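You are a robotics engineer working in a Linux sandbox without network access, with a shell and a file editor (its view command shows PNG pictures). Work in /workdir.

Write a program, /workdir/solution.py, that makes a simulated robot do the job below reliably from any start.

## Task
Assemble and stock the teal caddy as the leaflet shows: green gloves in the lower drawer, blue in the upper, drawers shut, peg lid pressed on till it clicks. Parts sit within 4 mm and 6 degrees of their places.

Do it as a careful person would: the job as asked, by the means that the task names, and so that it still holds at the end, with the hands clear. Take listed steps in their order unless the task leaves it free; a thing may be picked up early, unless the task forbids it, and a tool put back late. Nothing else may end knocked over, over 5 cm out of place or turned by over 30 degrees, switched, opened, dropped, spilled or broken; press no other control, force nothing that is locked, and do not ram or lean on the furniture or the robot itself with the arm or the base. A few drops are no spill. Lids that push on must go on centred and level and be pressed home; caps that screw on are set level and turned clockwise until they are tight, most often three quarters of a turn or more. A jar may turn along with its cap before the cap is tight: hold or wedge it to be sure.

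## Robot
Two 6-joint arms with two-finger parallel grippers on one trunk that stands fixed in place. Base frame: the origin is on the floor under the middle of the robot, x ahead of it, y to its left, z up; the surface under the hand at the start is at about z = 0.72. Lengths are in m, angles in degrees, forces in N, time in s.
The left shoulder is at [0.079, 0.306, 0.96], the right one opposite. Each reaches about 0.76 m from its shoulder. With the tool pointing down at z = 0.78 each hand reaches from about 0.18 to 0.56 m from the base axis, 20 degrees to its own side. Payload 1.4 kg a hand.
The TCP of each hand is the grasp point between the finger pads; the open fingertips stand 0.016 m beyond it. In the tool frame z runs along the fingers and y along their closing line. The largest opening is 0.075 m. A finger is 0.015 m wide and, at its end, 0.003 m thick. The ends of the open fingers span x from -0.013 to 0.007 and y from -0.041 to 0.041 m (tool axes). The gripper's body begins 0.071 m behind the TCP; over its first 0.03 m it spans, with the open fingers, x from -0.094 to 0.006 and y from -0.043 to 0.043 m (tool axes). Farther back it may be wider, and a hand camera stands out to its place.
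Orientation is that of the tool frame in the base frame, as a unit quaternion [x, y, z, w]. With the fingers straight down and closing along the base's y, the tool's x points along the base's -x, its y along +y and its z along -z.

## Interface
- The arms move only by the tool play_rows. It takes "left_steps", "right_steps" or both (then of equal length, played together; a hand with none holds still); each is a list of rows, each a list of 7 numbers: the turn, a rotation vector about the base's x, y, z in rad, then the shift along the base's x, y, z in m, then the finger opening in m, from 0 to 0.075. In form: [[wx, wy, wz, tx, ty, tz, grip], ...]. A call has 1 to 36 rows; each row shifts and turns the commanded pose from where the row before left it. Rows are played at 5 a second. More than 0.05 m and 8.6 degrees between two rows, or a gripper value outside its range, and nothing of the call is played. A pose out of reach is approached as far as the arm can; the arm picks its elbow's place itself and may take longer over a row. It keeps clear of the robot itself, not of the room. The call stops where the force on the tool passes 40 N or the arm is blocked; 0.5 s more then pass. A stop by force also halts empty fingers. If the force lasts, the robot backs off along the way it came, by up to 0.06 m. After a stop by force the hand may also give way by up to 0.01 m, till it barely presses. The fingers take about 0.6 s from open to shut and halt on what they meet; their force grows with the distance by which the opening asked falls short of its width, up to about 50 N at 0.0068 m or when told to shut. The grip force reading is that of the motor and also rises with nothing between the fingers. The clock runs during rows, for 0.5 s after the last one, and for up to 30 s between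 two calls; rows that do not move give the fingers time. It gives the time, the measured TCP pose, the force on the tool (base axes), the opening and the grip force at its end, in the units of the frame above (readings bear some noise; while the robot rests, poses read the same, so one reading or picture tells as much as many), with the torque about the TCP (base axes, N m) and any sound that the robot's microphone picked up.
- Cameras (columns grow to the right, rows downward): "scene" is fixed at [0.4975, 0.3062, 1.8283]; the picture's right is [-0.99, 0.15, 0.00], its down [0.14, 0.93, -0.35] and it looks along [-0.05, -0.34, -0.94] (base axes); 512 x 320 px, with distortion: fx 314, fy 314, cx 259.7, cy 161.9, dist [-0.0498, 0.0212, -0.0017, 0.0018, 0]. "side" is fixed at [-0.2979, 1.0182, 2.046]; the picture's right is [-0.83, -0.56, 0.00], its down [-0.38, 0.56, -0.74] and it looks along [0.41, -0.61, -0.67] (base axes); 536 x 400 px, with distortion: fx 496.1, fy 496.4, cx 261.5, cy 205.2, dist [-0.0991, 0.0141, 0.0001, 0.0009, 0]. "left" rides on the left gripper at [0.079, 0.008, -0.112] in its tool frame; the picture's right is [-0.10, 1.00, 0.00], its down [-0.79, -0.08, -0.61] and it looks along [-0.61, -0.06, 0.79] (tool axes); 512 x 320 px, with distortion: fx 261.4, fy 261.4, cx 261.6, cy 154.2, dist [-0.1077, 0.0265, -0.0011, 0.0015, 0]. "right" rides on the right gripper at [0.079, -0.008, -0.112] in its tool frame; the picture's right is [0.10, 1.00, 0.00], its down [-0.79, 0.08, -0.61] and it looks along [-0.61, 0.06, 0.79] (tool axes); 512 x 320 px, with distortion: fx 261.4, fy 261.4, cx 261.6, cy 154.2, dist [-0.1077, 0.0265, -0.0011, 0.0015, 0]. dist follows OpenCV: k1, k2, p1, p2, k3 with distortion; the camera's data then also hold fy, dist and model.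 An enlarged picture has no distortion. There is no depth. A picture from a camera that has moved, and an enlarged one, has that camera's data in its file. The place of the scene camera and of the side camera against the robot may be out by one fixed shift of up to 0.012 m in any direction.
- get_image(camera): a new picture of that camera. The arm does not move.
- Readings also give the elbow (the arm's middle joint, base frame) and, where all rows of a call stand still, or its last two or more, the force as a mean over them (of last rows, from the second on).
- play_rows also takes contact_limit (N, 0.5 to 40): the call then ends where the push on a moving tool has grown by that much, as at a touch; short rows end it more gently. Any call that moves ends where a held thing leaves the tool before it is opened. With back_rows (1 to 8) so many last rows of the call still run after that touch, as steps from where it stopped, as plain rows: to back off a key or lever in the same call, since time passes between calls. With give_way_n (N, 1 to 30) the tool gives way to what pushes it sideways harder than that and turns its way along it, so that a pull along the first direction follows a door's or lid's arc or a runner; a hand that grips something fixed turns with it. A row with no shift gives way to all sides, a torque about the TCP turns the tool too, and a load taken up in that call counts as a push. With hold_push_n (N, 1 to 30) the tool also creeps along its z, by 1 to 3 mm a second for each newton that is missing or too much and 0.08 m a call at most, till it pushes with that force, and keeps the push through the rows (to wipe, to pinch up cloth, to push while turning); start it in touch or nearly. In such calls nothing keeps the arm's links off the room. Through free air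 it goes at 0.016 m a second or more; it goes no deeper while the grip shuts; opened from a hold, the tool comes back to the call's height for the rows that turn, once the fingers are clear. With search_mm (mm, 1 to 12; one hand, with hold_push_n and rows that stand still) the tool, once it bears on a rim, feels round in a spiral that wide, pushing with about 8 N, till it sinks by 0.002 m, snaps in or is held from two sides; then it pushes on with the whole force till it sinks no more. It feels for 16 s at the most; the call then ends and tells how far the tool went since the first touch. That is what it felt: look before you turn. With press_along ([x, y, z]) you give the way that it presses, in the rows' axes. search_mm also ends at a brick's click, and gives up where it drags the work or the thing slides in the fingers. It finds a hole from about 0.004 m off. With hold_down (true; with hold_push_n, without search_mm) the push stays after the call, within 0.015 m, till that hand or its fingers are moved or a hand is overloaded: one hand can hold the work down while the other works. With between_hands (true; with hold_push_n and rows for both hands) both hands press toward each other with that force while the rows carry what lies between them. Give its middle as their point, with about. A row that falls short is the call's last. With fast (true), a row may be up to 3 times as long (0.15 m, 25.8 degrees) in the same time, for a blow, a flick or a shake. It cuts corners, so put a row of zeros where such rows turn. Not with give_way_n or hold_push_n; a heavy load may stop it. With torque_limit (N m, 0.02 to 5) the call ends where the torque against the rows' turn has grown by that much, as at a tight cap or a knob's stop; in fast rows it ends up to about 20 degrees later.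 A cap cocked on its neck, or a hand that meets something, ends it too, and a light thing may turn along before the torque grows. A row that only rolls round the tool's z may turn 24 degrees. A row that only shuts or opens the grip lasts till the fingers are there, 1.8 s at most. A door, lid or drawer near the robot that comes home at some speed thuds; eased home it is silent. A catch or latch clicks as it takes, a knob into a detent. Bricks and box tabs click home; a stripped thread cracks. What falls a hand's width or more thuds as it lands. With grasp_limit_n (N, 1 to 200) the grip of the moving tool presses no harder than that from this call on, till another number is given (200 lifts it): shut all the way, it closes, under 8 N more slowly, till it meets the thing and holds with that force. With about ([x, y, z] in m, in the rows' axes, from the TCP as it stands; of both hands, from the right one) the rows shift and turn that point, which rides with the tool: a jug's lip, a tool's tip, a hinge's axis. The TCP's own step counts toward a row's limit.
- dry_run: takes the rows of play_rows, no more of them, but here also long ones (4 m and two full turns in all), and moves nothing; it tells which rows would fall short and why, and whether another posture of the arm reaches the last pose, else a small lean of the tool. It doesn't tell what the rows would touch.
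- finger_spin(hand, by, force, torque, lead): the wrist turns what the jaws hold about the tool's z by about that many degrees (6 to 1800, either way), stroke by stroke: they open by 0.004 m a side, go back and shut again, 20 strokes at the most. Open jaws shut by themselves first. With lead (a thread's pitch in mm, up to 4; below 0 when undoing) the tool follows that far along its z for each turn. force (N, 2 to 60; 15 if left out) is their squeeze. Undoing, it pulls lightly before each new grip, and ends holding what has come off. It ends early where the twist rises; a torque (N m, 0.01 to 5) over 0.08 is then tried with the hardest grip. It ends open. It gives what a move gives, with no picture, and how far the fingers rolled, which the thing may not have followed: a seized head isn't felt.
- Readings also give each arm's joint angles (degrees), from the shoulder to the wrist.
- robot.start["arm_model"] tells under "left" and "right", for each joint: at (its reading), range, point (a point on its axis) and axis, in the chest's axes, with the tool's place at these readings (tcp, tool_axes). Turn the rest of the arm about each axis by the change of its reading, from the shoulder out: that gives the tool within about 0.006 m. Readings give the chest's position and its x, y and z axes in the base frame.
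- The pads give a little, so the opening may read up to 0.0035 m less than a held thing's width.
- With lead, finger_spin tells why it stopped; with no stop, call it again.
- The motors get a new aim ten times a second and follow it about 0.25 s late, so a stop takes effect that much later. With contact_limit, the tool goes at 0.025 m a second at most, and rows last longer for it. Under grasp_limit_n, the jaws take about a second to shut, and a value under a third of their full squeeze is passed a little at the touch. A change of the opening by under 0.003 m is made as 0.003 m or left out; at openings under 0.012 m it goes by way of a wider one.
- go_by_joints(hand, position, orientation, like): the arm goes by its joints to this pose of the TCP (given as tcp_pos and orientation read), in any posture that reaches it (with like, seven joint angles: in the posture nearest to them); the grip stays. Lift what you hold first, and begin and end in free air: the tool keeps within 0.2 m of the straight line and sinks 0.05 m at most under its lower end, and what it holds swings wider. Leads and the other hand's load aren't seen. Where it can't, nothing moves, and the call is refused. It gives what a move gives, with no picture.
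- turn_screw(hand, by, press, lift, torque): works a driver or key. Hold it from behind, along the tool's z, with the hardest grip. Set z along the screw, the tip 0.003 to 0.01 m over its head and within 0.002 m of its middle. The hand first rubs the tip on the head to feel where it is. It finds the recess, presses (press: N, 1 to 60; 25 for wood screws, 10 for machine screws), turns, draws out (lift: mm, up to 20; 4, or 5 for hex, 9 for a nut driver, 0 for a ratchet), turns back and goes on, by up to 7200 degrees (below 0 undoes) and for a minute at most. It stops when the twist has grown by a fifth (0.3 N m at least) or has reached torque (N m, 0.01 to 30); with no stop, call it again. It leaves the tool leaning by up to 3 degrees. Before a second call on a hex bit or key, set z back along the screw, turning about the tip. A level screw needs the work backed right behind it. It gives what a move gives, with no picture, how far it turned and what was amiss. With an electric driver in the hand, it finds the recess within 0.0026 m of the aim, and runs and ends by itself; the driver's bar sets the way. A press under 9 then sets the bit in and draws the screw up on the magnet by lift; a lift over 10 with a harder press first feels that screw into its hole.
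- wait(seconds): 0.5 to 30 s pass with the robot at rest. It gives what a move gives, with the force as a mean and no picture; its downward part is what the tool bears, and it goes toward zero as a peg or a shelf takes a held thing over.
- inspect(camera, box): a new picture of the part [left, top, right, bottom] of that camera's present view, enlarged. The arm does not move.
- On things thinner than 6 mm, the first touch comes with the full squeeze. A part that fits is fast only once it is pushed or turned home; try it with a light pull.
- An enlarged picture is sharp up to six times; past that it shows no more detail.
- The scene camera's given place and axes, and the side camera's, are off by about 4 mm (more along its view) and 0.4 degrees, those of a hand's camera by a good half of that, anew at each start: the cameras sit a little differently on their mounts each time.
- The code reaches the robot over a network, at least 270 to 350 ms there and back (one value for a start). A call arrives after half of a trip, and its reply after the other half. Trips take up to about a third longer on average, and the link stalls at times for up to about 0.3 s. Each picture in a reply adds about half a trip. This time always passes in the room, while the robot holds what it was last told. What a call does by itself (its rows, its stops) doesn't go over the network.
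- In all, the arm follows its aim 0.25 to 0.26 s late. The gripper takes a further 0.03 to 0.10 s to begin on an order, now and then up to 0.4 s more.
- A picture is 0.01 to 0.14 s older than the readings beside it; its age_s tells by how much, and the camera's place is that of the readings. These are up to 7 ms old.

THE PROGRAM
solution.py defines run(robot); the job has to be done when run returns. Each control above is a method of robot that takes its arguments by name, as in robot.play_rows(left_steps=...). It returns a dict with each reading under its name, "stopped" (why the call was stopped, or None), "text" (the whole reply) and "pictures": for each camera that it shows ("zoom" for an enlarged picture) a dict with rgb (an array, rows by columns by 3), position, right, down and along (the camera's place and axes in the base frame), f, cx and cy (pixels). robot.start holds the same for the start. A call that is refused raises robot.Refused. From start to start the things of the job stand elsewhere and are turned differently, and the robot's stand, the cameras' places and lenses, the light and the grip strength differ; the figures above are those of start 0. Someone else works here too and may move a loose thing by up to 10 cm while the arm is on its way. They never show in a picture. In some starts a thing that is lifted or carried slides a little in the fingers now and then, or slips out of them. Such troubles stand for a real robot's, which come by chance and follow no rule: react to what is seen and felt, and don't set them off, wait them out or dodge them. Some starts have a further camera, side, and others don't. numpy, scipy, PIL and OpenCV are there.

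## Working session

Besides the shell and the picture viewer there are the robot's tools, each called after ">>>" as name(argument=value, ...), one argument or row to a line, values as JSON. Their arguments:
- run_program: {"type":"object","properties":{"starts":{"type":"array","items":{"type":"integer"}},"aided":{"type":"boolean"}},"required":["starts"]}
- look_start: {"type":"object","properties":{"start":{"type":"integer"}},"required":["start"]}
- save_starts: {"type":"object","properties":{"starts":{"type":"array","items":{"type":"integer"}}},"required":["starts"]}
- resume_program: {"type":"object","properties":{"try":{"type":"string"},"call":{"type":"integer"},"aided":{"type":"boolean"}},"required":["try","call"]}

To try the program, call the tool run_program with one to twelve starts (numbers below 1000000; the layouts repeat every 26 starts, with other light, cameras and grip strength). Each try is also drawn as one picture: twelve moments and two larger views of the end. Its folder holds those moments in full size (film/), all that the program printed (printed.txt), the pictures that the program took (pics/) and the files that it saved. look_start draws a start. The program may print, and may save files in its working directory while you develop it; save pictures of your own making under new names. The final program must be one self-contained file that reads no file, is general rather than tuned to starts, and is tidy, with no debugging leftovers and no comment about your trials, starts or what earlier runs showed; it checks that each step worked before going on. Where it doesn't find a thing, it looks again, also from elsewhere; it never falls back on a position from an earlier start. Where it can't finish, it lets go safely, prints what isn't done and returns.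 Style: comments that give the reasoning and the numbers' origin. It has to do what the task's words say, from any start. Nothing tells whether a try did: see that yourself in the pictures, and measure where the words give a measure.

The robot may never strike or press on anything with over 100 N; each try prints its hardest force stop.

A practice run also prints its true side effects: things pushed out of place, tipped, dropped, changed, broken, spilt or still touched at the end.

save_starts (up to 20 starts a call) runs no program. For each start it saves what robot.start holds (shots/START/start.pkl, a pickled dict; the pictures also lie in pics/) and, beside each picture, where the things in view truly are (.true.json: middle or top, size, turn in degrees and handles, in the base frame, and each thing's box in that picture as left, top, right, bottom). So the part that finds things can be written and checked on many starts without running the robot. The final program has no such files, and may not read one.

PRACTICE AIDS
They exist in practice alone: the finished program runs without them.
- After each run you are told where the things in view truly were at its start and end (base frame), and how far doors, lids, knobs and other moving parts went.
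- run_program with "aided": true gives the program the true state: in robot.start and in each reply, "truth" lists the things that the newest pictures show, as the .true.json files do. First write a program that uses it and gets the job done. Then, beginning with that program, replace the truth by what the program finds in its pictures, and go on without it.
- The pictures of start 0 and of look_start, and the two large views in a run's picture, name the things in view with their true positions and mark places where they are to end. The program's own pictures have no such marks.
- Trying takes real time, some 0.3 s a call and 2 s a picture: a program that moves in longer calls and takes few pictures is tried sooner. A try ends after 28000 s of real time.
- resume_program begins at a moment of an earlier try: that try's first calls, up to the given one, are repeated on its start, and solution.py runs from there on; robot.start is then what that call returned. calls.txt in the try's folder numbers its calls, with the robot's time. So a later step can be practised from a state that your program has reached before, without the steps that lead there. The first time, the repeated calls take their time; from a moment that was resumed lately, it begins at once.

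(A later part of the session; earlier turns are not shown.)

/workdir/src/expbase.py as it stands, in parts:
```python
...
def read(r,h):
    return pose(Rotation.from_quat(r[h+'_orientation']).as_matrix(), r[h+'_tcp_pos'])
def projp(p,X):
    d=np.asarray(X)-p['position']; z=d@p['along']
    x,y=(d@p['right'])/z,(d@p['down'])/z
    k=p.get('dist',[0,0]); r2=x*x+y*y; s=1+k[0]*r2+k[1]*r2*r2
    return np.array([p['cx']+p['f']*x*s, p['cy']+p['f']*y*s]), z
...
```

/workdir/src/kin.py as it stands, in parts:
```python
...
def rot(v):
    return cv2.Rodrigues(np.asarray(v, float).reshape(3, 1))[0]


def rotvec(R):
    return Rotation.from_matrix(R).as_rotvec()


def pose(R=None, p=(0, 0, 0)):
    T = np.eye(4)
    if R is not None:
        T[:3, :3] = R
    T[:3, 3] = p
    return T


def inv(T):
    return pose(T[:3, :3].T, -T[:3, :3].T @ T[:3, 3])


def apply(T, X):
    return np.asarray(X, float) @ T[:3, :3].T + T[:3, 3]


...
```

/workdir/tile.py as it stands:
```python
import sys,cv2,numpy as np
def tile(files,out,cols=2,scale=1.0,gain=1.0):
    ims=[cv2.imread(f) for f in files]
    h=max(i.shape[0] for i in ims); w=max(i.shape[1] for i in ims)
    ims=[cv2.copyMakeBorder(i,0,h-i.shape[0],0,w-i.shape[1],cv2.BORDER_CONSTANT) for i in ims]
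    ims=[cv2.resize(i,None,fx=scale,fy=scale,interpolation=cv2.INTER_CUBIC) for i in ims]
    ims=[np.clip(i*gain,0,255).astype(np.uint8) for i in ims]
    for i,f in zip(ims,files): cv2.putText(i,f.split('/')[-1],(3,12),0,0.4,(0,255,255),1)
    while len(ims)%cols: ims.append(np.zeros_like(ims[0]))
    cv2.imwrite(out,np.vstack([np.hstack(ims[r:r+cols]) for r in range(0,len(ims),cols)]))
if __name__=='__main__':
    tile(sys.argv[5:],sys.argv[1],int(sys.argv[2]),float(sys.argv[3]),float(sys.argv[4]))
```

>>> run_program(
  starts=[12],
  aided=true,
)

```text
start 12: the program ran to its end; ended at 41 s after 31 calls; force stops 0; side effects: org top is still touched; picture: runs/007_start12/film.png
truly, at the start (base frame, m): long divider middle [0.57, -0.21, 0.753], turned 0.0 degrees; short divider middle [0.405, -0.07, 0.747], turned -90.0 degrees; short divider middle [0.405, -0.112, 0.747], turned -90.0 degrees; short divider middle [0.405, -0.154, 0.747], turned -90.0 degrees; white drawer middle [0.565, 0.32, 0.746], turned -90.0 degrees; white drawer middle [0.565, 0.193, 0.746], turned -90.0 degrees; green glove bundle middle [0.38, 0.325, 0.734], turned -90.0 degrees; blue glove bundle middle [0.38, 0.23, 0.734], turned -90.0 degrees; plaster tape roll middle [0.355, 0.15, 0.736], turned -90.0 degrees; pink lotion bottle middle [0.43, -0.335, 0.78], turned -90.0 degrees; red dressing carton middle [0.43, -0.255, 0.764], turned -90.0 degrees; brown antiseptic bottle middle [0.345, -0.205, 0.763], turned -90.0 degrees; yellow cotton bud tub middle [0.345, -0.27, 0.764], turned -90.0 degrees; purple gauze roll middle [0.345, -0.34, 0.761], turned -90.0 degrees; peg lid middle [0.575, -0.31, 0.746], turned -90.0 degrees; grey parts tray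 middle [0.48, -0.005, 0.729], turned -90.0 degrees
truly, at the end (base frame, m): long divider middle [0.57, -0.21, 0.753], turned 0.0 degrees; short divider middle [0.405, -0.07, 0.747], turned -90.0 degrees; short divider middle [0.405, -0.112, 0.747], turned -90.0 degrees; short divider middle [0.405, -0.154, 0.747], turned -90.0 degrees; white drawer middle [0.565, 0.32, 0.746], turned -90.0 degrees; white drawer middle [0.565, 0.193, 0.746], turned -90.0 degrees; green glove bundle middle [0.38, 0.325, 0.734], turned -90.0 degrees; blue glove bundle middle [0.38, 0.23, 0.734], turned -90.0 degrees; plaster tape roll middle [0.355, 0.15, 0.736], turned -90.0 degrees; pink lotion bottle middle [0.43, -0.335, 0.78], turned -90.0 degrees; red dressing carton middle [0.43, -0.255, 0.764], turned -90.0 degrees; brown antiseptic bottle middle [0.345, -0.205, 0.763], turned -90.0 degrees; yellow cotton bud tub middle [0.345, -0.27, 0.764], turned -90.0 degrees; purple gauze roll middle [0.345, -0.34, 0.761], turned -90.0 degrees; peg lid middle [0.507, -0.036, 0.983], turned -21.0 degrees; teal caddy middle [0.557, -0.021, 0.776], turned -93.0 degrees
-1.0, 0.0] op 0.075 None []
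 pos [ 539.9 -148.9  832.4] err [-0.1 -2.9  2.4] [-0.04  0.15 -0.36] F [-4.6, -1.3, 0.0] op 0.0401 None []
 pos [ 541.  -146.7  759.6] err [ 1.  -0.7  4.6] [ 0.16 -0.07 -0.2 ] F [-0.5, 0.2, 0.8] op 0.0401 None []
shut pos [ 542.  -148.5  759.7] err [ 2.  -2.5  4.7] [-0.77 -0.43  0.3 ] F [-0.4, -0.6, 1.1] op 0.0057 None []
    {'name': 'teal caddy', 'centre': [0.571, -0.022, 0.776], 'size': [0.26, 0.15, 0.105], 'yaw': -93.0, 'tilt': 0, 'foot_top_z': [0.724, 0.829]}
pull pos [ 540.3 -147.8  761. ] err [10.3 -1.8  6. ] [ 0.11 -2.07 -1.03] F [2.7, 0.4, 2.0] op 0.0027 None []
pull pos [ 534.4 -148.4  761.3] err [14.4 -2.4  6.3] [ 0.41 -2.77 -1.32] F [2.8, 1.0, 0.2] op 0.0027 None []
pull pos [ 523.6 -147.3  761.1] err [13.6 -1.3  6.1] [ 0.41 -2.66 -1.32] F [3.3, 0.2, 1.0] op 0.0027 None []
    {'name': 'teal caddy', 'centre': [0.555, -0.021, 0.779], 'size': [0.26, 0.15, 0.105], 'yaw': -93.0, 'tilt': 2, 'foot_top_z': [0.724, 0.834]}
 pos [ 515.8 -147.7  757.3] err [ 5.8 -1.7  2.3] [-0.1  -1.24 -0.61] F [1.0, -0.2, -0.2] op 0.0397 None []
 pos [ 510.3 -147.7  852.4] err [ 0.3 -1.7 -2.6] [-0.42  0.29 -0.21] F [-1.0, -0.9, -1.0] op 0.0397 None []
 pos [ 574.6 -310.9  840.5] err [-0.4 -0.9  0.5] [-0.12 -0.18 -0.5 ] F [-5.4, -0.3, -0.3] op 0.0597 None []
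 pos [ 576.8 -311.   767.2] err [ 1.8 -1.  10.2] [-0.26 -0.41 -0.41] F [-2.8, 0.0, 4.2] op 0.0597 None []
shut pos [ 576.7 -310.8  767.3] err [ 1.7 -0.8 10.3] [-0.17 -0.41 -0.27] F [-0.4, 0.1, 3.9] op 0.0213 None []
 pos [ 572.4 -311.4  900.1] err [-2.6 -1.4 -6.9] [-0.26  1.35 -0.41] F [-3.2, 0.5, -1.7] op 0.0211 None []
    {'name': 'peg lid', 'centre': [0.569, -0.31, 0.878], 'size': [0.105, 0.15, 0.045], 'yaw': -90.0, 'tilt': 2, 'foot_top_z': [0.854, 0.903]}
 pos [501.2 -53.  995.1] err [ 1.2 -3.  -4.9] [-0.38  0.85 -0.51] F [-0.7, 0.0, -0.6] op 0.0211 None []
    {'name': 'peg lid', 'centre': [0.507, -0.036, 0.983], 'size': [0.105, 0.15, 0.045], 'yaw': -20.0, 'tilt': 59, 'foot_top_z': [0.907, 1.059]}
 pos [ 469.7  132.9 1001.1] err [-0.3  2.9  1.1] [0.08 0.23 0.38] F [-4.2, 0.1, -2.3] op 0.075 None []
 pos [ 451.3  101.6 1001.9] err [1.3 1.6 1.9] [-0.09 -0.25  0.38] F [-3.0, 1.8, -1.3] op 0.075 None []
    {'name': 'peg lid', 'centre': [0.507, -0.036, 0.983], 'size': [0.105, 0.15, 0.045], 'yaw': -21.0, 'tilt': 58, 'foot_top_z': [0.907, 1.059]}
    {'name': 'teal caddy', 'centre': [0.557, -0.021, 0.776], 'size': [0.26, 0.15, 0.105], 'yaw': -93.0, 'tilt': 0, 'foot_top_z': [0.724, 0.829]}
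```

```bash
cd /workdir; d=$(ls -d runs/*start12 | tail -1); cat $d/printed.txt; python3 tile.py v/a.png 3 1.0 1.3 $(ls $d/pics/*.png | grep -v 000_ | grep -v scene)
```

```text
 pos [360.7 301.5 960.7] err [0.7 1.5 0.7] [ 0.34 -0.23  0.34] F [-1.8, -1.0, 0.0] op 0.075 None []
 pos [ 539.9 -148.9  832.4] err [-0.1 -2.9  2.4] [-0.04  0.15 -0.36] F [-4.6, -1.3, 0.0] op 0.0401 None []
 pos [ 541.  -146.7  759.6] err [ 1.  -0.7  4.6] [ 0.16 -0.07 -0.2 ] F [-0.5, 0.2, 0.8] op 0.0401 None []
shut pos [ 542.  -148.5  759.7] err [ 2.  -2.5  4.7] [-0.77 -0.43  0.3 ] F [-0.4, -0.6, 1.1] op 0.0057 None []
    {'name': 'teal caddy', 'centre': [0.571, -0.022, 0.776], 'size': [0.26, 0.15, 0.105], 'yaw': -93.0, 'tilt': 0, 'foot_top_z': [0.724, 0.829]}
pull pos [ 540.3 -147.8  761. ] err [10.3 -1.8  6. ] [ 0.11 -2.07 -1.03] F [2.7, 0.4, 2.0] op 0.0027 None []
pull pos [ 534.4 -148.4  761.3] err [14.4 -2.4  6.3] [ 0.41 -2.77 -1.32] F [2.8, 1.0, 0.2] op 0.0027 None []
pull pos [ 523.6 -147.3  761.1] err [13.6 -1.3  6.1] [ 0.41 -2.66 -1.32] F [3.3, 0.2, 1.0] op 0.0027 None []
    {'name': 'teal caddy', 'centre': [0.555, -0.021, 0.779], 'size': [0.26, 0.15, 0.105], 'yaw': -93.0, 'tilt': 2, 'foot_top_z': [0.724, 0.834]}
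 pos [ 515.8 -147.7  757.3] err [ 5.8 -1.7  2.3] [-0.1  -1.24 -0.61] F [1.0, -0.2, -0.2] op 0.0397 None []
 pos [ 510.3 -147.7  852.4] err [ 0.3 -1.7 -2.6] [-0.42  0.29 -0.21] F [-1.0, -0.9, -1.0] op 0.0397 None []
 pos [ 574.6 -310.9  840.5] err [-0.4 -0.9  0.5] [-0.12 -0.18 -0.5 ] F [-5.4, -0.3, -0.3] op 0.0597 None []
 pos [ 576.8 -311.   767.2] err [ 1.8 -1.  10.2] [-0.26 -0.41 -0.41] F [-2.8, 0.0, 4.2] op 0.0597 None []
shut pos [ 576.7 -310.8  767.3] err [ 1.7 -0.8 10.3] [-0.17 -0.41 -0.27] F [-0.4, 0.1, 3.9] op 0.0213 None []
 pos [ 572.4 -311.4  900.1] err [-2.6 -1.4 -6.9] [-0.26  1.35 -0.41] F [-3.2, 0.5, -1.7] op 0.0211 None []
    {'name': 'peg lid', 'centre': [0.569, -0.31, 0.878], 'size': [0.105, 0.15, 0.045], 'yaw': -90.0, 'tilt': 2, 'foot_top_z': [0.854, 0.903]}
 pos [501.2 -53.  995.1] err [ 1.2 -3.  -4.9] [-0.38  0.85 -0.51] F [-0.7, 0.0, -0.6] op 0.0211 None []
    {'name': 'peg lid', 'centre': [0.507, -0.036, 0.983], 'size': [0.105, 0.15, 0.045], 'yaw': -20.0, 'tilt': 59, 'foot_top_z': [0.907, 1.059]}
 pos [ 469.7  132.9 1001.1] err [-0.3  2.9  1.1] [0.08 0.23 0.38] F [-4.2, 0.1, -2.3] op 0.075 None []
 pos [ 451.3  101.6 1001.9] err [1.3 1.6 1.9] [-0.09 -0.25  0.38] F [-3.0, 1.8, -1.3] op 0.075 None []
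    {'name': 'peg lid', 'centre': [0.507, -0.036, 0.983], 'size': [0.105, 0.15, 0.045], 'yaw': -21.0, 'tilt': 58, 'foot_top_z': [0.907, 1.059]}
    {'name': 'teal caddy', 'centre': [0.557, -0.021, 0.776], 'size': [0.26, 0.15, 0.105], 'yaw': -93.0, 'tilt': 0, 'foot_top_z': [0.724, 0.829]}
```

View /workdir/v/a.png

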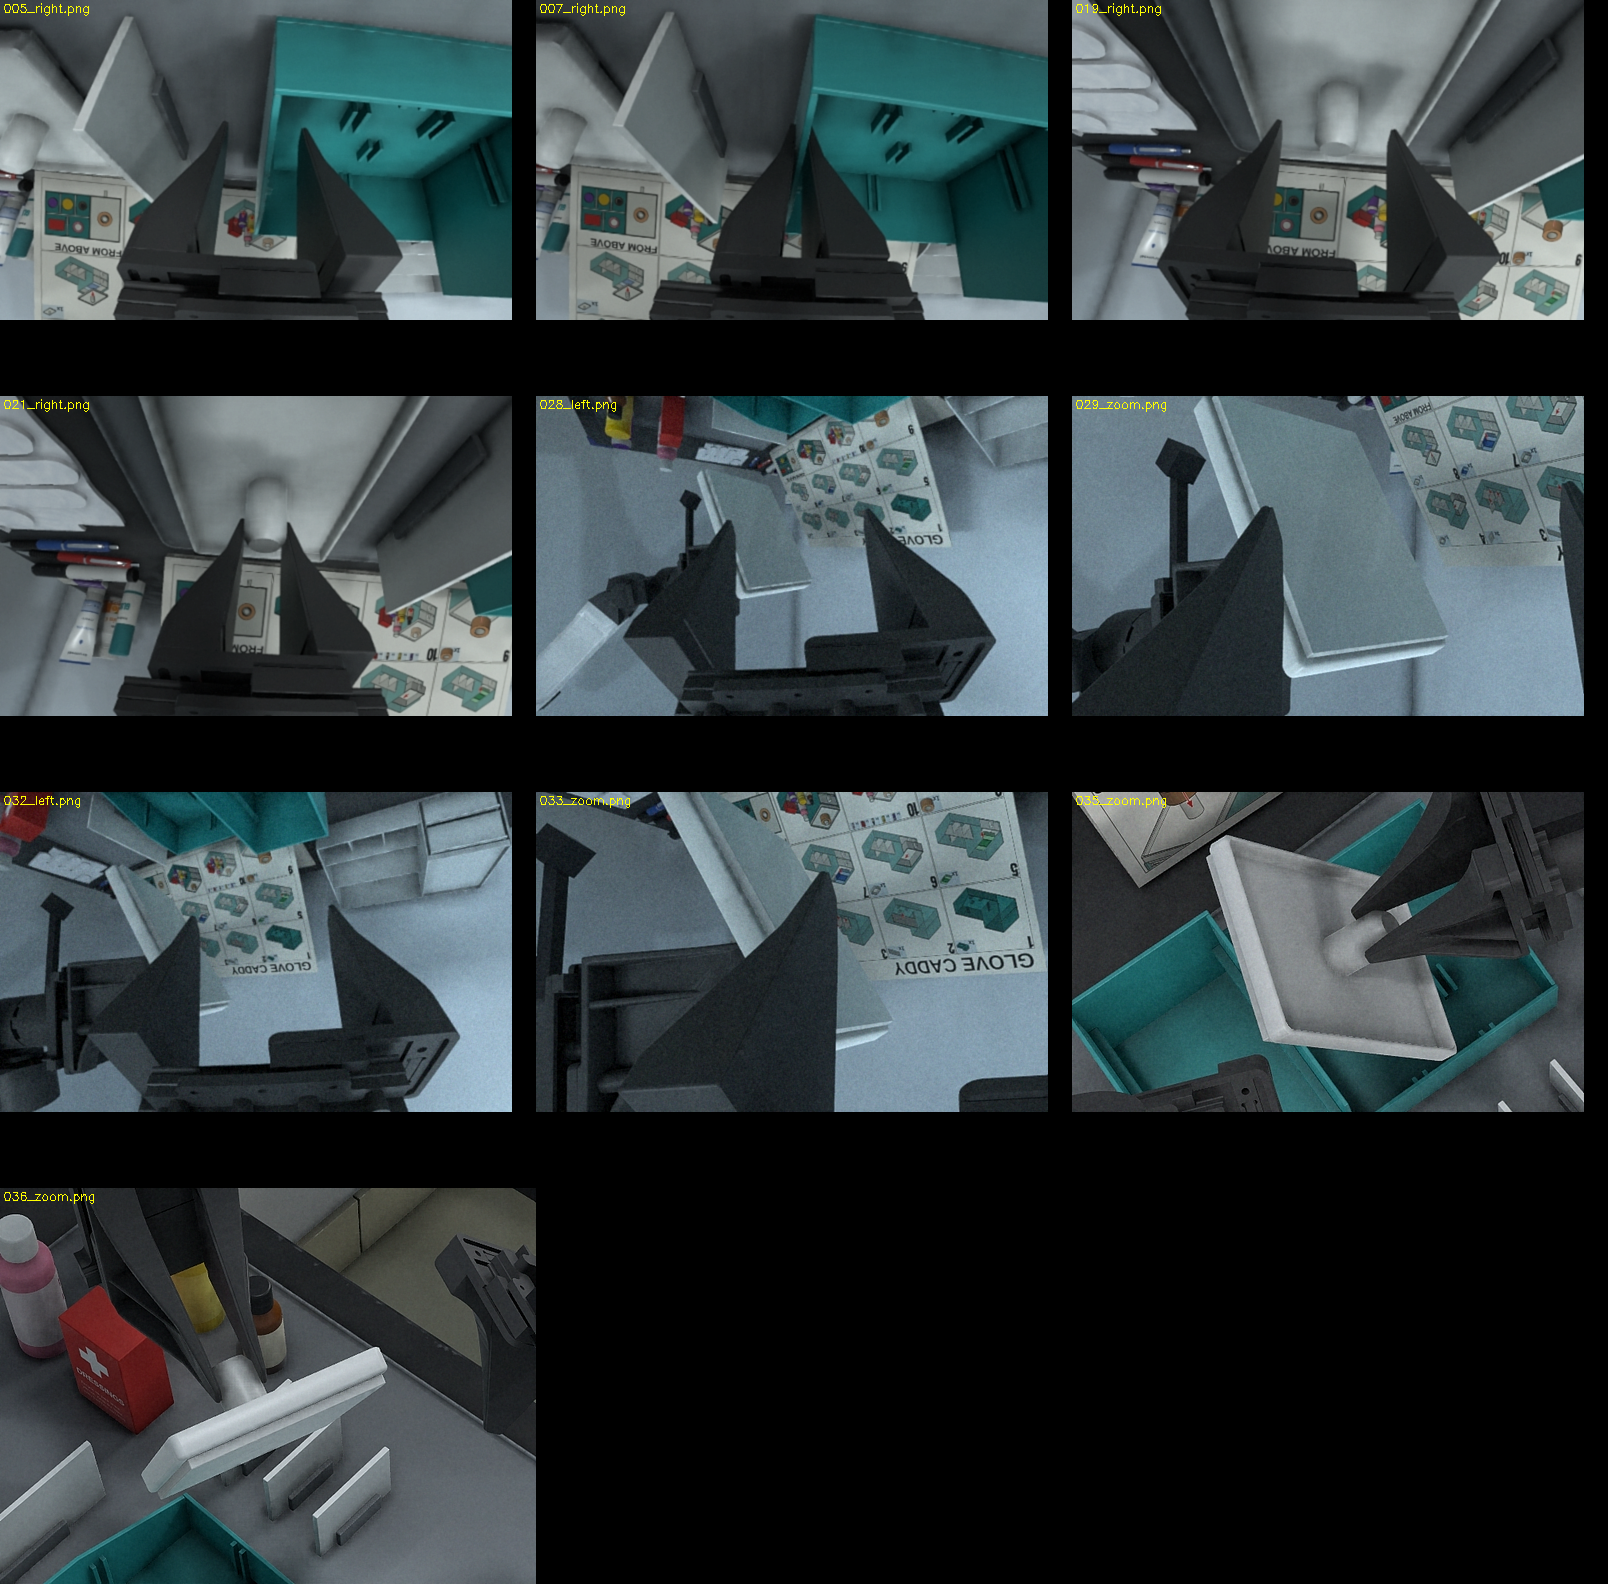

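```bash
cd /workdir
cat > src/vision.py <<'E'


# ---------------------------------------------------------------- shapes and how they look

class Solid:
    """A convex piece of a thing: its bounding planes and its edges, in the thing's frame."""

    def __init__(self, corners, faces, colour, sharp=True):
        self.corners = V = np.asarray(corners, float)
        self.colour = np.asarray(colour, float)
        self.sharp = sharp
        self.middle = V.mean(0)
        self.radius = np.linalg.norm(V - self.middle, axis=1).max()
        normals, sides = [], {}
        for k, face in enumerate(faces):
            P = V[face] - V[face].mean(0)
            n = np.cross(P, np.roll(P, -1, 0)).sum(0)
            normals.append(n / np.linalg.norm(n) * np.sign(n @ (V[face[0]] - self.middle)))
            for a, b in zip(face, face[1:] + face[:1]):
                sides.setdefault((min(a, b), max(a, b)), []).append(k)
        self.normals = np.array(normals)
        self.offsets = np.array([n @ V[face].mean(0) for n, face in zip(self.normals, faces)])
        self.edges = np.array(list(sides))
        self.edge_faces = np.array(list(sides.values()))
        a, b = self.normals[self.edge_faces.T]
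        # Facets of a round wall meet at under 30 degrees: those edges show only as outline.
        self.crease = (a * b).sum(1) < 0.86


def loft(foot, top, colour, sharp=True):
    """The solid between two rings of corners (mm)."""
    n = len(foot)
    faces = [list(range(n)), list(range(n, 2 * n))] + [[i, (i + 1) % n, n + (i + 1) % n, n + i] for i in range(n)]
    return Solid(np.vstack([foot, top]) / 1000.0, faces, colour, sharp)


def box(x0, x1, y0, y1, z0, z1, colour, sharp=True):
    ring = [(x0, y0), (x1, y0), (x1, y1), (x0, y1)]
    return loft([p + (z0,) for p in ring], [p + (z1,) for p in ring], colour, sharp)


def drum(radius, z0, z1, colour, top_radius=None, sharp=True):
    a = np.arange(24) * math.pi / 12
    # 1.005: a 24-sided ring is on average that much narrower than the circle through its corners.
    ring = lambda r, z: np.c_[1.005 * r * np.cos(a), 1.005 * r * np.sin(a), np.full(24, z)]
    return loft(ring(radius, z0), ring(top_radius or radius, z1), colour, sharp)


class Node:
    """A frame that hangs on a parent frame, with what is believed about its place."""

    def __init__(self, local, parent=None, solids=(), name=''):
        self.local, self.parent, self.solids, self.name = local.copy(), parent, list(solids), name
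        self.mean = self.info = None

    def world(self):
        return self.local if self.parent is None else self.parent.world() @ self.local

    def chain(self):
        return [self] + ([] if self.parent is None else self.parent.chain())

    def believe(self, mm, degrees):
        """Takes the present place as a prior with these spreads along and about its own axes."""
        spread = np.r_[np.broadcast_to(mm, 3) / 1000.0, np.radians(np.broadcast_to(degrees, 3))]
        self.mean, self.info = self.local.copy(), np.diag(spread ** -2.0)
        return self


def nudged(T, twist):
    return T @ pose(rot(twist[3:]), twist[:3])


def twist_between(A, B):
    """The shift and turn, in A's axes, that take A to B."""
    D = inv(A) @ B
    return np.r_[D[:3, 3], rotvec(D[:3, :3])]


class Picture:
    """One picture with its lens; the camera's place is a node, so that it can be fitted."""

    def __init__(self, data, node):
        self.node = node
        self.rgb = np.asarray(data['rgb'], np.float32)
        self.smooth = cv2.GaussianBlur(self.rgb, (0, 0), 0.8)
        self.size = np.array(self.rgb.shape[1::-1])
        self.f = np.array([data['f'], data.get('fy', data['f'])])
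        self.centre = np.array([data['cx'], data['cy']])
        self.dist = np.array(data.get('dist', np.zeros(5)), float)

    def lens(self, X):
        """Pixels of points in the camera's frame."""
        x, y = (X[..., :2] / np.maximum(X[..., 2:], 1e-3)).T
        k1, k2, p1, p2, k3 = self.dist
        r2 = np.minimum(x * x + y * y, 2.5)
        s = 1 + r2 * (k1 + r2 * (k2 + r2 * k3))
        bent = np.array([x * s + 2 * p1 * x * y + p2 * (r2 + 2 * x * x), y * s + p1 * (r2 + 2 * y * y) + 2 * p2 * x * y])
        return bent.T * self.f + self.centre

    def project(self, X):
        return self.lens(apply(inv(self.node.world()), X))

    def inside(self, uv, margin):
        return ((uv > margin) & (uv < self.size - 1 - margin)).all(-1)

    def at(self, uv, image=None):
        image = self.smooth if image is None else image
        grid = np.asarray(uv, np.float32).reshape(len(uv), -1, 2)
        out = cv2.remap(image, grid, None, cv2.INTER_LINEAR, borderMode=cv2.BORDER_REPLICATE)
        return out.reshape(np.shape(uv)[:-1] + image.shape[2:])


def camera_pose(data):
    R = Rotation.from_matrix(np.array([data['right'], data['down'], data['along']], float).T).as_matrix()
    return pose(R, data['position'])


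def cast(eye, rays, things):
    """What unit rays from the eye meet first: distance, colour, upward part of the normal, thing's index."""
    with np.errstate(divide='ignore', invalid='ignore'):
        depth = np.where(rays[:, 2] < 0, (TRAY_Z - 0.002 - eye[2]) / rays[:, 2], np.inf)
        colour = np.tile(np.array(GREY, float), (len(rays), 1))
        normal = np.tile([0.0, 0.0, 1.0], (len(rays), 1))
        which = np.full(len(rays), -1)
        for k, thing in enumerate(things):
            T = thing.world()
            o, D = apply(inv(T), eye), rays @ T[:3, :3]
            for s in thing.solids:
                c = s.middle - o
                near = np.flatnonzero(c @ c - np.maximum(D @ c, 0) ** 2 < s.radius ** 2)
                if not len(near):
                    continue
                slope = D[near] @ s.normals.T
                t = (s.offsets - s.normals @ o) / slope
                enter = np.where(slope < 0, t, -np.inf)
                face = enter.argmax(1)
                t0, t1 = enter.max(1), np.where(slope >= 0, t, np.inf).min(1)
                hit = (t0 < t1) & (t0 > 0) & (t0 < depth[near])
                i = near[hit]
                depth[i], colour[i], which[i] = t0[hit], s.colour, k
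                normal[i] = s.normals[face[hit]] @ T[:3, :3].T
    return depth, colour, normal, which


def tones(rgb):
    """Log brightness and two log colour ratios: light and colour cast only shift these."""
    L = np.log(np.maximum(rgb, 0) + 12.0)
    return np.stack([L.mean(-1), L[..., 0] - L[..., 1], L[..., 2] - L[..., 1]], -1)


class Outline:
    """Points on those edges of a thing that a picture should show, with the step in tone across each."""

    def __init__(self, picture, thing, others, spacing=6.0):
        self.picture, self.thing = picture, thing
        cam, T = picture.node.world(), thing.world()
        eye = apply(inv(T), cam[:3, 3])
        ends, source = [], []
        for k, s in enumerate(thing.solids):
            facing = (s.normals @ eye > s.offsets)[s.edge_faces]
            shown = np.flatnonzero((facing[:, 0] != facing[:, 1]) | (facing.all(1) & s.crease))
            if s.sharp:
                ends.append(s.corners[s.edges[shown]])
                source.append(np.c_[np.full(len(shown), k), shown])
        ends, source = np.concatenate(ends), np.concatenate(source)
        C = apply(inv(cam) @ T, ends)
        span = np.linalg.norm(picture.lens(C[:, 0]) - picture.lens(C[:, 1]), axis=1)
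        count = np.clip(np.floor(span / spacing + np.arange(len(span)) * 0.618 % 1), 0, 300).astype(int)
        edge = np.repeat(np.arange(len(ends)), count)
        share = (np.arange(len(edge)) - np.repeat(np.cumsum(count) - count, count) + 0.5) / count[edge]
        along = ends[edge, 1] - ends[edge, 0]
        P = ends[edge, 0] + share[:, None] * along
        X = apply(T, P)
        uv = picture.project(X)
        keep = picture.inside(uv, 4) & ((X - cam[:3, 3]) @ cam[:3, 2] > 0.02)
        P, X, uv, along, edge, share = P[keep], X[keep], uv[keep], along[keep] @ T[:3, :3].T, edge[keep], share[keep]
        along /= np.linalg.norm(along, axis=1)[:, None]
        tangent = picture.project(X + 1e-4 * along) - uv
        tangent /= np.maximum(np.linalg.norm(tangent, axis=1), 1e-9)[:, None]
        rays = X - cam[:3, 3]
        reach = np.linalg.norm(rays, axis=1)
        rays /= reach[:, None]
        side = np.cross(rays, along)
        side *= 1.2 / picture.f[0] / np.maximum(np.linalg.norm(side, axis=1), 1e-9)[:, None]
        scene = [thing] + [o for o in others if o is not thing]
        depth, colour, normal, which = (a.reshape((3, len(P)) + a.shape[1:]) for a in
                                        cast(cam[:3, 3], np.vstack([rays, rays - side, rays + side]), scene))
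        # Light comes from above: an upright face shows about 0.7 as bright as a level one.
        tone = tones(colour[1:] * (0.7 + 0.3 * normal[1:, :, 2:]))
        step = tone[1] - tone[0]
        same_face = (normal[1] * normal[2]).sum(1) > 0.9
        jump = np.abs(np.minimum(depth[1], 9) - np.minimum(depth[2], 9)) > 0.008
        real = ~same_face | jump | (np.abs(step).max(1) > 0.1)
        hidden = np.minimum(depth[1], depth[2]) < reach - 0.03
        keep = (depth[0] > reach - 0.0005) & real & ~hidden & (which[1:] == 0).any(0)
        self.points, self.step, self.tangent = P[keep], step[keep], tangent[keep]
        self.normal = self.tangent @ np.array([[0.0, 1.0], [-1.0, 0.0]])
        self.source = np.c_[source[edge], share][keep]
        self.signed = (np.abs(self.step[:, 0]) > 0.25) | (np.abs(self.step[:, 1:]).max(1, initial=0) > 0.25)
        self.uv = uv[keep]

    def response(self, change):
        """How well a measured change of tone fits the expected step, 0 to 1."""
        step = self.step.reshape((len(self.step),) + (1,) * (change.ndim - 2) + (3,))
        hue = (step[..., 1:] ** 2).sum(-1)
        by_hue = (change[..., 1:] * step[..., 1:]).sum(-1) / np.maximum(0.35 * hue, 1e-6)
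        by_light = change[..., 0] * np.sign(step[..., 0]) / 0.12
        either = np.minimum(np.abs(change[..., 0]) / 0.2, 0.5)
        signed = self.signed.reshape(step.shape[:-1])
        plain = np.clip(1.5 - np.linalg.norm(change[..., 1:], axis=-1) / 0.3, 0.1, 1)
        return np.clip(np.where(hue > 0.09, by_hue, plain * np.where(signed, np.minimum(by_light, 1), either)), 0, 1)

    def measure(self, reach):
        """Looks this many pixels to both sides of each point for steps like the expected one."""
        offsets = np.arange(-reach - 2, reach + 3.0)
        line = self.uv[:, None] + offsets[:, None] * self.normal[:, None]
        profile = sum(self.picture.at(line + k * self.tangent[:, None]) for k in (-2, -1, 0, 1, 2)) / 5
        slope = np.linalg.norm(profile[:, 2:] - profile[:, :-2], axis=2)
        before, here, after = slope[:, :-2], slope[:, 1:-1], slope[:, 2:]
        peak = (here >= before) & (here > after) & self.picture.inside(line[:, 2:-2], 1)
        tone = tones(profile)
        self.found = offsets[2:-2] + np.where(peak, 0.5 * (before - after) / np.minimum(before - 2 * here + after, -1e-6), 0)
        self.quality = peak * self.response(tone[:, 4:] - tone[:, :-4]) * here / (here + 6.0)

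    def match(self, spread):
        """Each point's distance (px) to its likeliest step, and the weight that this deserves."""
        moved = ((self.picture.project(apply(self.thing.world(), self.points)) - self.uv) * self.normal).sum(1)
        gap = self.found - moved[:, None]
        weight = self.quality / (1 + (gap / spread) ** 2) ** 2
        best = weight.argmax(1)
        rows = np.arange(len(best))
        return gap[rows, best], weight[rows, best]

    def slopes(self):
        """World points, and the change of each one's pixel offset with its world position."""
        cam = self.picture.node.world()
        X = apply(self.thing.world(), self.points)
        C = apply(inv(cam), X)
        n = self.normal * self.picture.f
        g = np.c_[n, -(n * C[:, :2]).sum(1) / C[:, 2]] / C[:, 2:]
        return X, g @ cam[:3, :3].T


def normal_equations(outlines, free, spread):
    """Gauss-Newton terms for the free nodes, from their priors and the matched edges."""
    H, b = np.zeros((6 * len(free),) * 2), np.zeros(6 * len(free))
    for k, node in enumerate(free):
        i = slice(6 * k, 6 * k + 6)
        H[i, i] = node.info
        b[i] = node.info @ twist_between(node.local, node.mean)
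    for o in outlines:
        gap, weight = o.match(spread)
        X, g = o.slopes()
        J = np.zeros((len(X), len(b)))
        for k, node in enumerate(free):
            sign = (node in o.thing.chain()) - (node in o.picture.node.chain())
            if sign:
                T = node.world()
                J[:, 6 * k:6 * k + 6] = sign * np.c_[g @ T[:3, :3], np.cross(X - T[:3, 3], g) @ T[:3, :3]]
        # Neighbouring points err alike, so each counts as good to 1.5 px only.
        weight = weight / max(1.5, spread) ** 2
        H += J.T @ (J * weight[:, None])
        b += J.T @ (gap * weight)
    return H, b


def fit(pictures, things, scene, free, reaches=(10, 5, 3)):
    """Moves the free nodes till the things' edges lie on those in the pictures.

    Returns the covariance of the free nodes and, for each thing, the share of its expected edges that was found.
    """
    for reach in reaches:
        outlines = [Outline(p, t, scene) for p in pictures for t in things]
        outlines = [o for o in outlines if len(o.points)]
        for o in outlines:
            o.measure(reach)
        for spread in reach * np.array([0.8, 0.6, 0.45, 0.35, 0.35]):
            H, b = normal_equations(outlines, free, spread)
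            for node, twist in zip(free, np.linalg.solve(H, b).reshape(-1, 6)):
                node.local = nudged(node.local, twist)
    return np.linalg.inv(H), {t: support([o for o in outlines if o.thing is t]) for t in things}


def support(outlines):
    """The share of the clear-cut edge points that lie on a fitting step, and how many there are."""
    weights = np.concatenate([np.zeros(0)] + [o.match(2.0)[1][o.signed] for o in outlines])
    return (float(np.minimum(weights / 0.4, 1).mean()) if len(weights) else 0.0), len(weights)
E
cat > src/geo_dev.py <<'E'
TRAY_Z=0.724
GREY=(112,114,118); WHITE=(215,215,215); TEAL=(42,135,135); BLACK=(48,48,48); DARK=(70,72,75)
G=dict(t=3,fl=3,H=105,mid0=25,mid1=28,hb=62,hf=35,xk=10,
  railz0=49,railz1=52,railw=6,railx=-72,
  lrib_h=36,lrib_d=4,lrib_g=2.6,lrib_t=2.2,lx=0,
  s1=-25,s2=-77,s3=-51,frib_h=9,frib_x0=-38,frib_x1=-18,brib_x0=18,brib_x1=38,wribf_h=28,wribb_h=30,srib_g=2.6,
  dx0=-63,dx1=83,dw=47.5,dh=44,dt=2.5,dfl=2.5,hw=4.5,hz0=11,hz1=33,hx=-83,
  lid_p=5,lid_f=9,lid_h=15,lid_t=3,peg=10.5,
  ldt=2,sdt=2,hold_t=6,hold_g=2.5,hold_h=10,hold_l=20,holdL=40)
def caddy(g):
    t,fl,H=g['t'],g['fl'],g['H']; B=lambda *a: box(*a,TEAL)
    S=[B(-75,75,-130,130,0,fl),B(-75,75,130-t,130,fl,H),B(-75,75,g['mid0'],g['mid1'],fl,H),B(75-t,75,g['mid1'],130-t,fl,H),
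       B(75-t,75,-130+t,g['mid0'],fl,g['hb']),B(-75,-75+t,-130+t,g['mid0'],fl,g['hf'])]
    prof=[(-75,fl),(75,fl),(75,g['hb']),(g['xk'],g['hb']),(-75,g['hf'])]
    S.append(loft([(x,-130,z) for x,z in prof],[(x,-130+t,z) for x,z in prof],TEAL))
    S+= [B(g['railx'],75-t,g['mid1'],g['mid1']+g['railw'],g['railz0'],g['railz1']),B(g['railx'],75-t,130-t-g['railw'],130-t,g['railz0'],g['railz1'])]
    d=g['lrib_d']
    for sg in (-1,1):
        a,b=sorted([sg*g['lrib_g'],sg*(g['lrib_g']+g['lrib_t'])])
        S+=[B(g['lx']+a,g['lx']+b,-130+t,-130+t+d,fl,g['lrib_h']),B(g['lx']+a,g['lx']+b,g['mid0']-d,g['mid0'],fl,g['lrib_h'])]
        a,b=sorted([sg*g['srib_g'],sg*(g['srib_g']+g['lrib_t'])])
        for y in (g['s1'],g['s2']):
            S+=[B(g['frib_x0'],g['frib_x1'],y+a,y+b,fl,g['frib_h']),B(-75+t,-75+t+d,y+a,y+b,fl,g['wribf_h'])]
        y=g['s3']; S+=[B(g['brib_x0'],g['brib_x1'],y+a,y+b,fl,g['frib_h']),B(75-t-d,75-t,y+a,y+b,fl,g['wribb_h'])]
    return S
def drawer(g):
    B=lambda *a: box(*a,WHITE); x0,x1,w,h,t,fl=g['dx0'],g['dx1'],g['dw'],g['dh'],g['dt'],g['dfl']
    return [B(x0,x1,-w,w,0,fl),B(x0,x1,-w,-w+t,fl,h),B(x0,x1,w-t,w,fl,h),B(x0,x0+t,-w+t,w-t,fl,h),B(x1-t,x1,-w+t,w-t,fl,h),B(g['hx'],x0,-g['hw'],g['hw'],g['hz0'],g['hz1'])]
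def lid(g):
    B=lambda *a: box(*a,WHITE); p,f,h,t=g['lid_p'],g['lid_f'],g['lid_h'],g['lid_t']
    return [B(-71.5,71.5,-49,49,0,p),B(-75,75,-52.5,52.5,p,f),B(-75,75,-52.5,-52.5+t,f,h),B(-75,75,52.5-t,52.5,f,h),B(-75,-75+t,-52.5+t,52.5-t,f,h),B(75-t,75,-52.5+t,52.5-t,f,h),drum(g['peg'],f,45,WHITE)]
def longd(g): return [box(-75.5,75.5,-g['ldt'],g['ldt'],0,58,WHITE)]
def shortd(g): return [box(-34.5,34.5,-g['sdt'],g['sdt'],0,46,WHITE)]
def holder(g,l=None):
    l=l or g['hold_l']; return [box(-l,l,g['hold_g'],g['hold_t'],0,g['hold_h'],DARK),box(-l,l,-g['hold_t'],-g['hold_g'],0,g['hold_h'],DARK)]
def holderL(g): return holder(g,g['holdL'])
LAY=[('caddy',caddy,-5,193),('long',longd,0,0),('s1',shortd,-165,140),('s2',shortd,-165,98),('s3',shortd,-165,56),('h1',holder,-165,140),('h2',holder,-165,98),('h3',holder,-165,56),('hl',holderL,0,0),
 ('d1',drawer,-5,403),('d2',drawer,-5,530),('lid',lid,5,-100)]
def world(ld,g):
    return [Node(pose(None,[ld[0]+x/1000,ld[1]+y/1000,TRAY_Z]),None,fn(g),n) for n,fn,x,y in LAY]
E
cat > dev.py <<'E'
import sys,os,json,glob,pickle,time
def load_src(*names):
    ns={}
    for n in names: exec(compile(open(f'/workdir/src/{n}.py').read(),n+'.py','exec'),ns)
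    return ns
import numpy as np, cv2
np.set_printoptions(precision=2, suppress=True, linewidth=200)
def loadpic(f):
    d=json.load(open(f[:-4]+'.json')); d['rgb']=cv2.imread(f)[:,:,::-1].copy(); return d
def draw(ns,pic,things,scene,scale=2,gain=1.3,spacing=4):
    im=cv2.resize(np.clip(pic.rgb[:,:,::-1]*gain,0,255).astype(np.uint8),None,fx=scale,fy=scale,interpolation=cv2.INTER_CUBIC)
    for t in things:
        o=ns['Outline'](pic,t,scene,spacing)
        if not len(o.points): continue
        o.measure(3); gap,w=o.match(2.0)
        for (u,v),wi,s in zip((o.uv+0.5)*scale-0.5,w,o.signed):
            cv2.circle(im,(int(round(u)),int(round(v))),0 if scale<2 else 1,(0,255,0) if wi>0.25 else ((0,0,255) if s else (255,0,255)),-1)
    return im
def montage(ims,out,cols=2):
    h=max(i.shape[0] for i in ims); w=max(i.shape[1] for i in ims)
    ims=[cv2.copyMakeBorder(i,0,h-i.shape[0],0,w-i.shape[1],cv2.BORDER_CONSTANT) for i in ims]
    while len(ims)%cols: ims.append(np.zeros_like(ims[0]))
    cv2.imwrite(out,np.vstack([np.hstack(ims[r:r+cols]) for r in range(0,len(ims),cols)]))
E
cat > /tmp/f1.py <<'E'
import sys; sys.path.insert(0,'/workdir')
from dev import *
ns=load_src('kin','vision','geo_dev'); globals().update(ns)
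W=world((.57,-.21),G)
files=sorted(glob.glob('/workdir/runs/006_start12/pics/*.png'))
views=[]
for f in files:
    n=os.path.basename(f)[4:-4]; d=loadpic(f)
    if n=='zoom': views[-1]['pics'].append(Picture(d,views[-1]['node'])); views[-1]['files'].append(f)
    else:
        node=Node(camera_pose(d)); views.append(dict(node=node,pics=[Picture(d,node)],name=os.path.basename(f),read=camera_pose(d),files=[f]))
ims=[]
for v in views:
    t0=time.time()
    v['node'].believe(8,3)
    cov,s=fit(v['pics'][:1],W,W,[v['node']],(24,16,10,5,3))
    tw=twist_between(v['read'],v['node'].local); R=v['read'][:3,:3]
    print(v['name'],R@tw[:3]*1000,np.degrees(R@tw[3:]),{k.name:(round(a,2),b) for k,(a,b) in s.items() if b>30},round(time.time()-t0,1))
    ims.append(draw(ns,v['pics'][0],W,W,1))
montage(ims[4:16],'/workdir/v/a.png',3)
pickle.dump([(v['files'],v['node'].local) for v in views],open('/tmp/views.pkl','wb'))
E
python3 /tmp/f1.py
```

```text
000_left.png [ 8.45 -6.93  4.7 ] [-0.02  0.81  0.68] {'caddy': (0.3, 292), 'd1': (0.08, 38), 'd2': (0.28, 37), 'lid': (0.26, 54)} 0.2
000_right.png [-0.34  3.08 -4.37] [-0.98 -0.75 -0.91] {'caddy': (0.65, 339), 'lid': (0.66, 89)} 0.2
000_scene.png [-0.64  2.04 -0.62] [ 0.17 -0.11 -0.51] {'caddy': (0.74, 143), 'd1': (0.62, 35), 'd2': (0.73, 37), 'lid': (0.85, 73)} 0.1
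000_side.png [-1.98 -9.18  2.64] [ 0.37 -0.2   0.04] {'caddy': (0.87, 242), 'd1': (0.91, 53), 'd2': (1.0, 39), 'lid': (0.93, 81)} 0.2
003_right.png [-1.27  3.7  -6.18] [-1.16 -1.03 -0.64] {'caddy': (0.56, 371), 'lid': (0.7, 102)} 0.2
008_right.png [-0.19  1.46 -4.33] [-0.47 -0.41 -1.11] {'caddy': (0.58, 296), 'lid': (0.61, 107)} 0.2
012_right.png [ 1.17  3.5  -4.76] [-0.36  0.2  -0.97] {'caddy': (0.57, 199), 'long': (0.86, 44), 'hl': (0.59, 34), 'lid': (0.78, 153)} 0.2
015_right.png [ 0.84  3.38 -2.67] [-0.95  0.14 -0.97] {'caddy': (0.71, 295), 'long': (1.0, 48)} 0.2
019_right.png [-0.87  4.95 -2.6 ] [-0.95  0.15 -0.76] {'caddy': (0.68, 280)} 0.1
022_right.png [ 1.32  2.83 -6.45] [-0.53 -0.61 -1.18] {'caddy': (0.48, 393), 'long': (1.0, 49), 'hl': (0.82, 39), 'lid': (0.73, 84)} 0.1
026_right.png [-2.2   3.26 -9.57] [-0.17 -1.78 -1.17] {'caddy': (0.65, 449), 'long': (0.83, 35), 'hl': (0.84, 35), 'lid': (0.81, 40)} 0.1
029_right.png [ 4.49  3.56 -2.39] [-0.1   0.39 -0.97] {'caddy': (0.83, 152)} 0.1
038_left.png [  5.74 -20.46  -9.33] [ 2.3  -0.72  2.82] {'caddy': (0.32, 316), 'd1': (0.27, 90), 'd2': (0.18, 87)} 0.1
042_left.png [  1.75 -11.66   1.05] [1.7  3.24 4.81] {'caddy': (0.84, 311), 'd1': (0.63, 159), 'd2': (0.71, 159)} 0.1
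046_left.png [ 0.36 -8.1   2.4 ] [-0.77  2.54  4.72] {'caddy': (0.68, 173), 'd1': (0.49, 103), 'd2': (0.52, 103)} 0.1
050_left.png [-6.96 -6.67  4.57] [0.63 4.88 4.45] {'caddy': (0.69, 93), 'd1': (0.84, 92), 'd2': (0.68, 166)} 0.2
054_left.png [ 4.03 -4.13  1.19] [-0.29  1.64  4.5 ] {'caddy': (0.65, 425), 'd1': (0.6, 73)} 0.2
058_left.png [-2.45 -7.11  3.82] [0.61 3.16 5.04] {'caddy': (0.72, 432), 'd1': (0.64, 120)} 0.2
061_left.png [-8.63 -2.93  4.72] [1.92 3.66 4.78] {'caddy': (0.83, 344), 'd1': (0.68, 66)} 0.1
```

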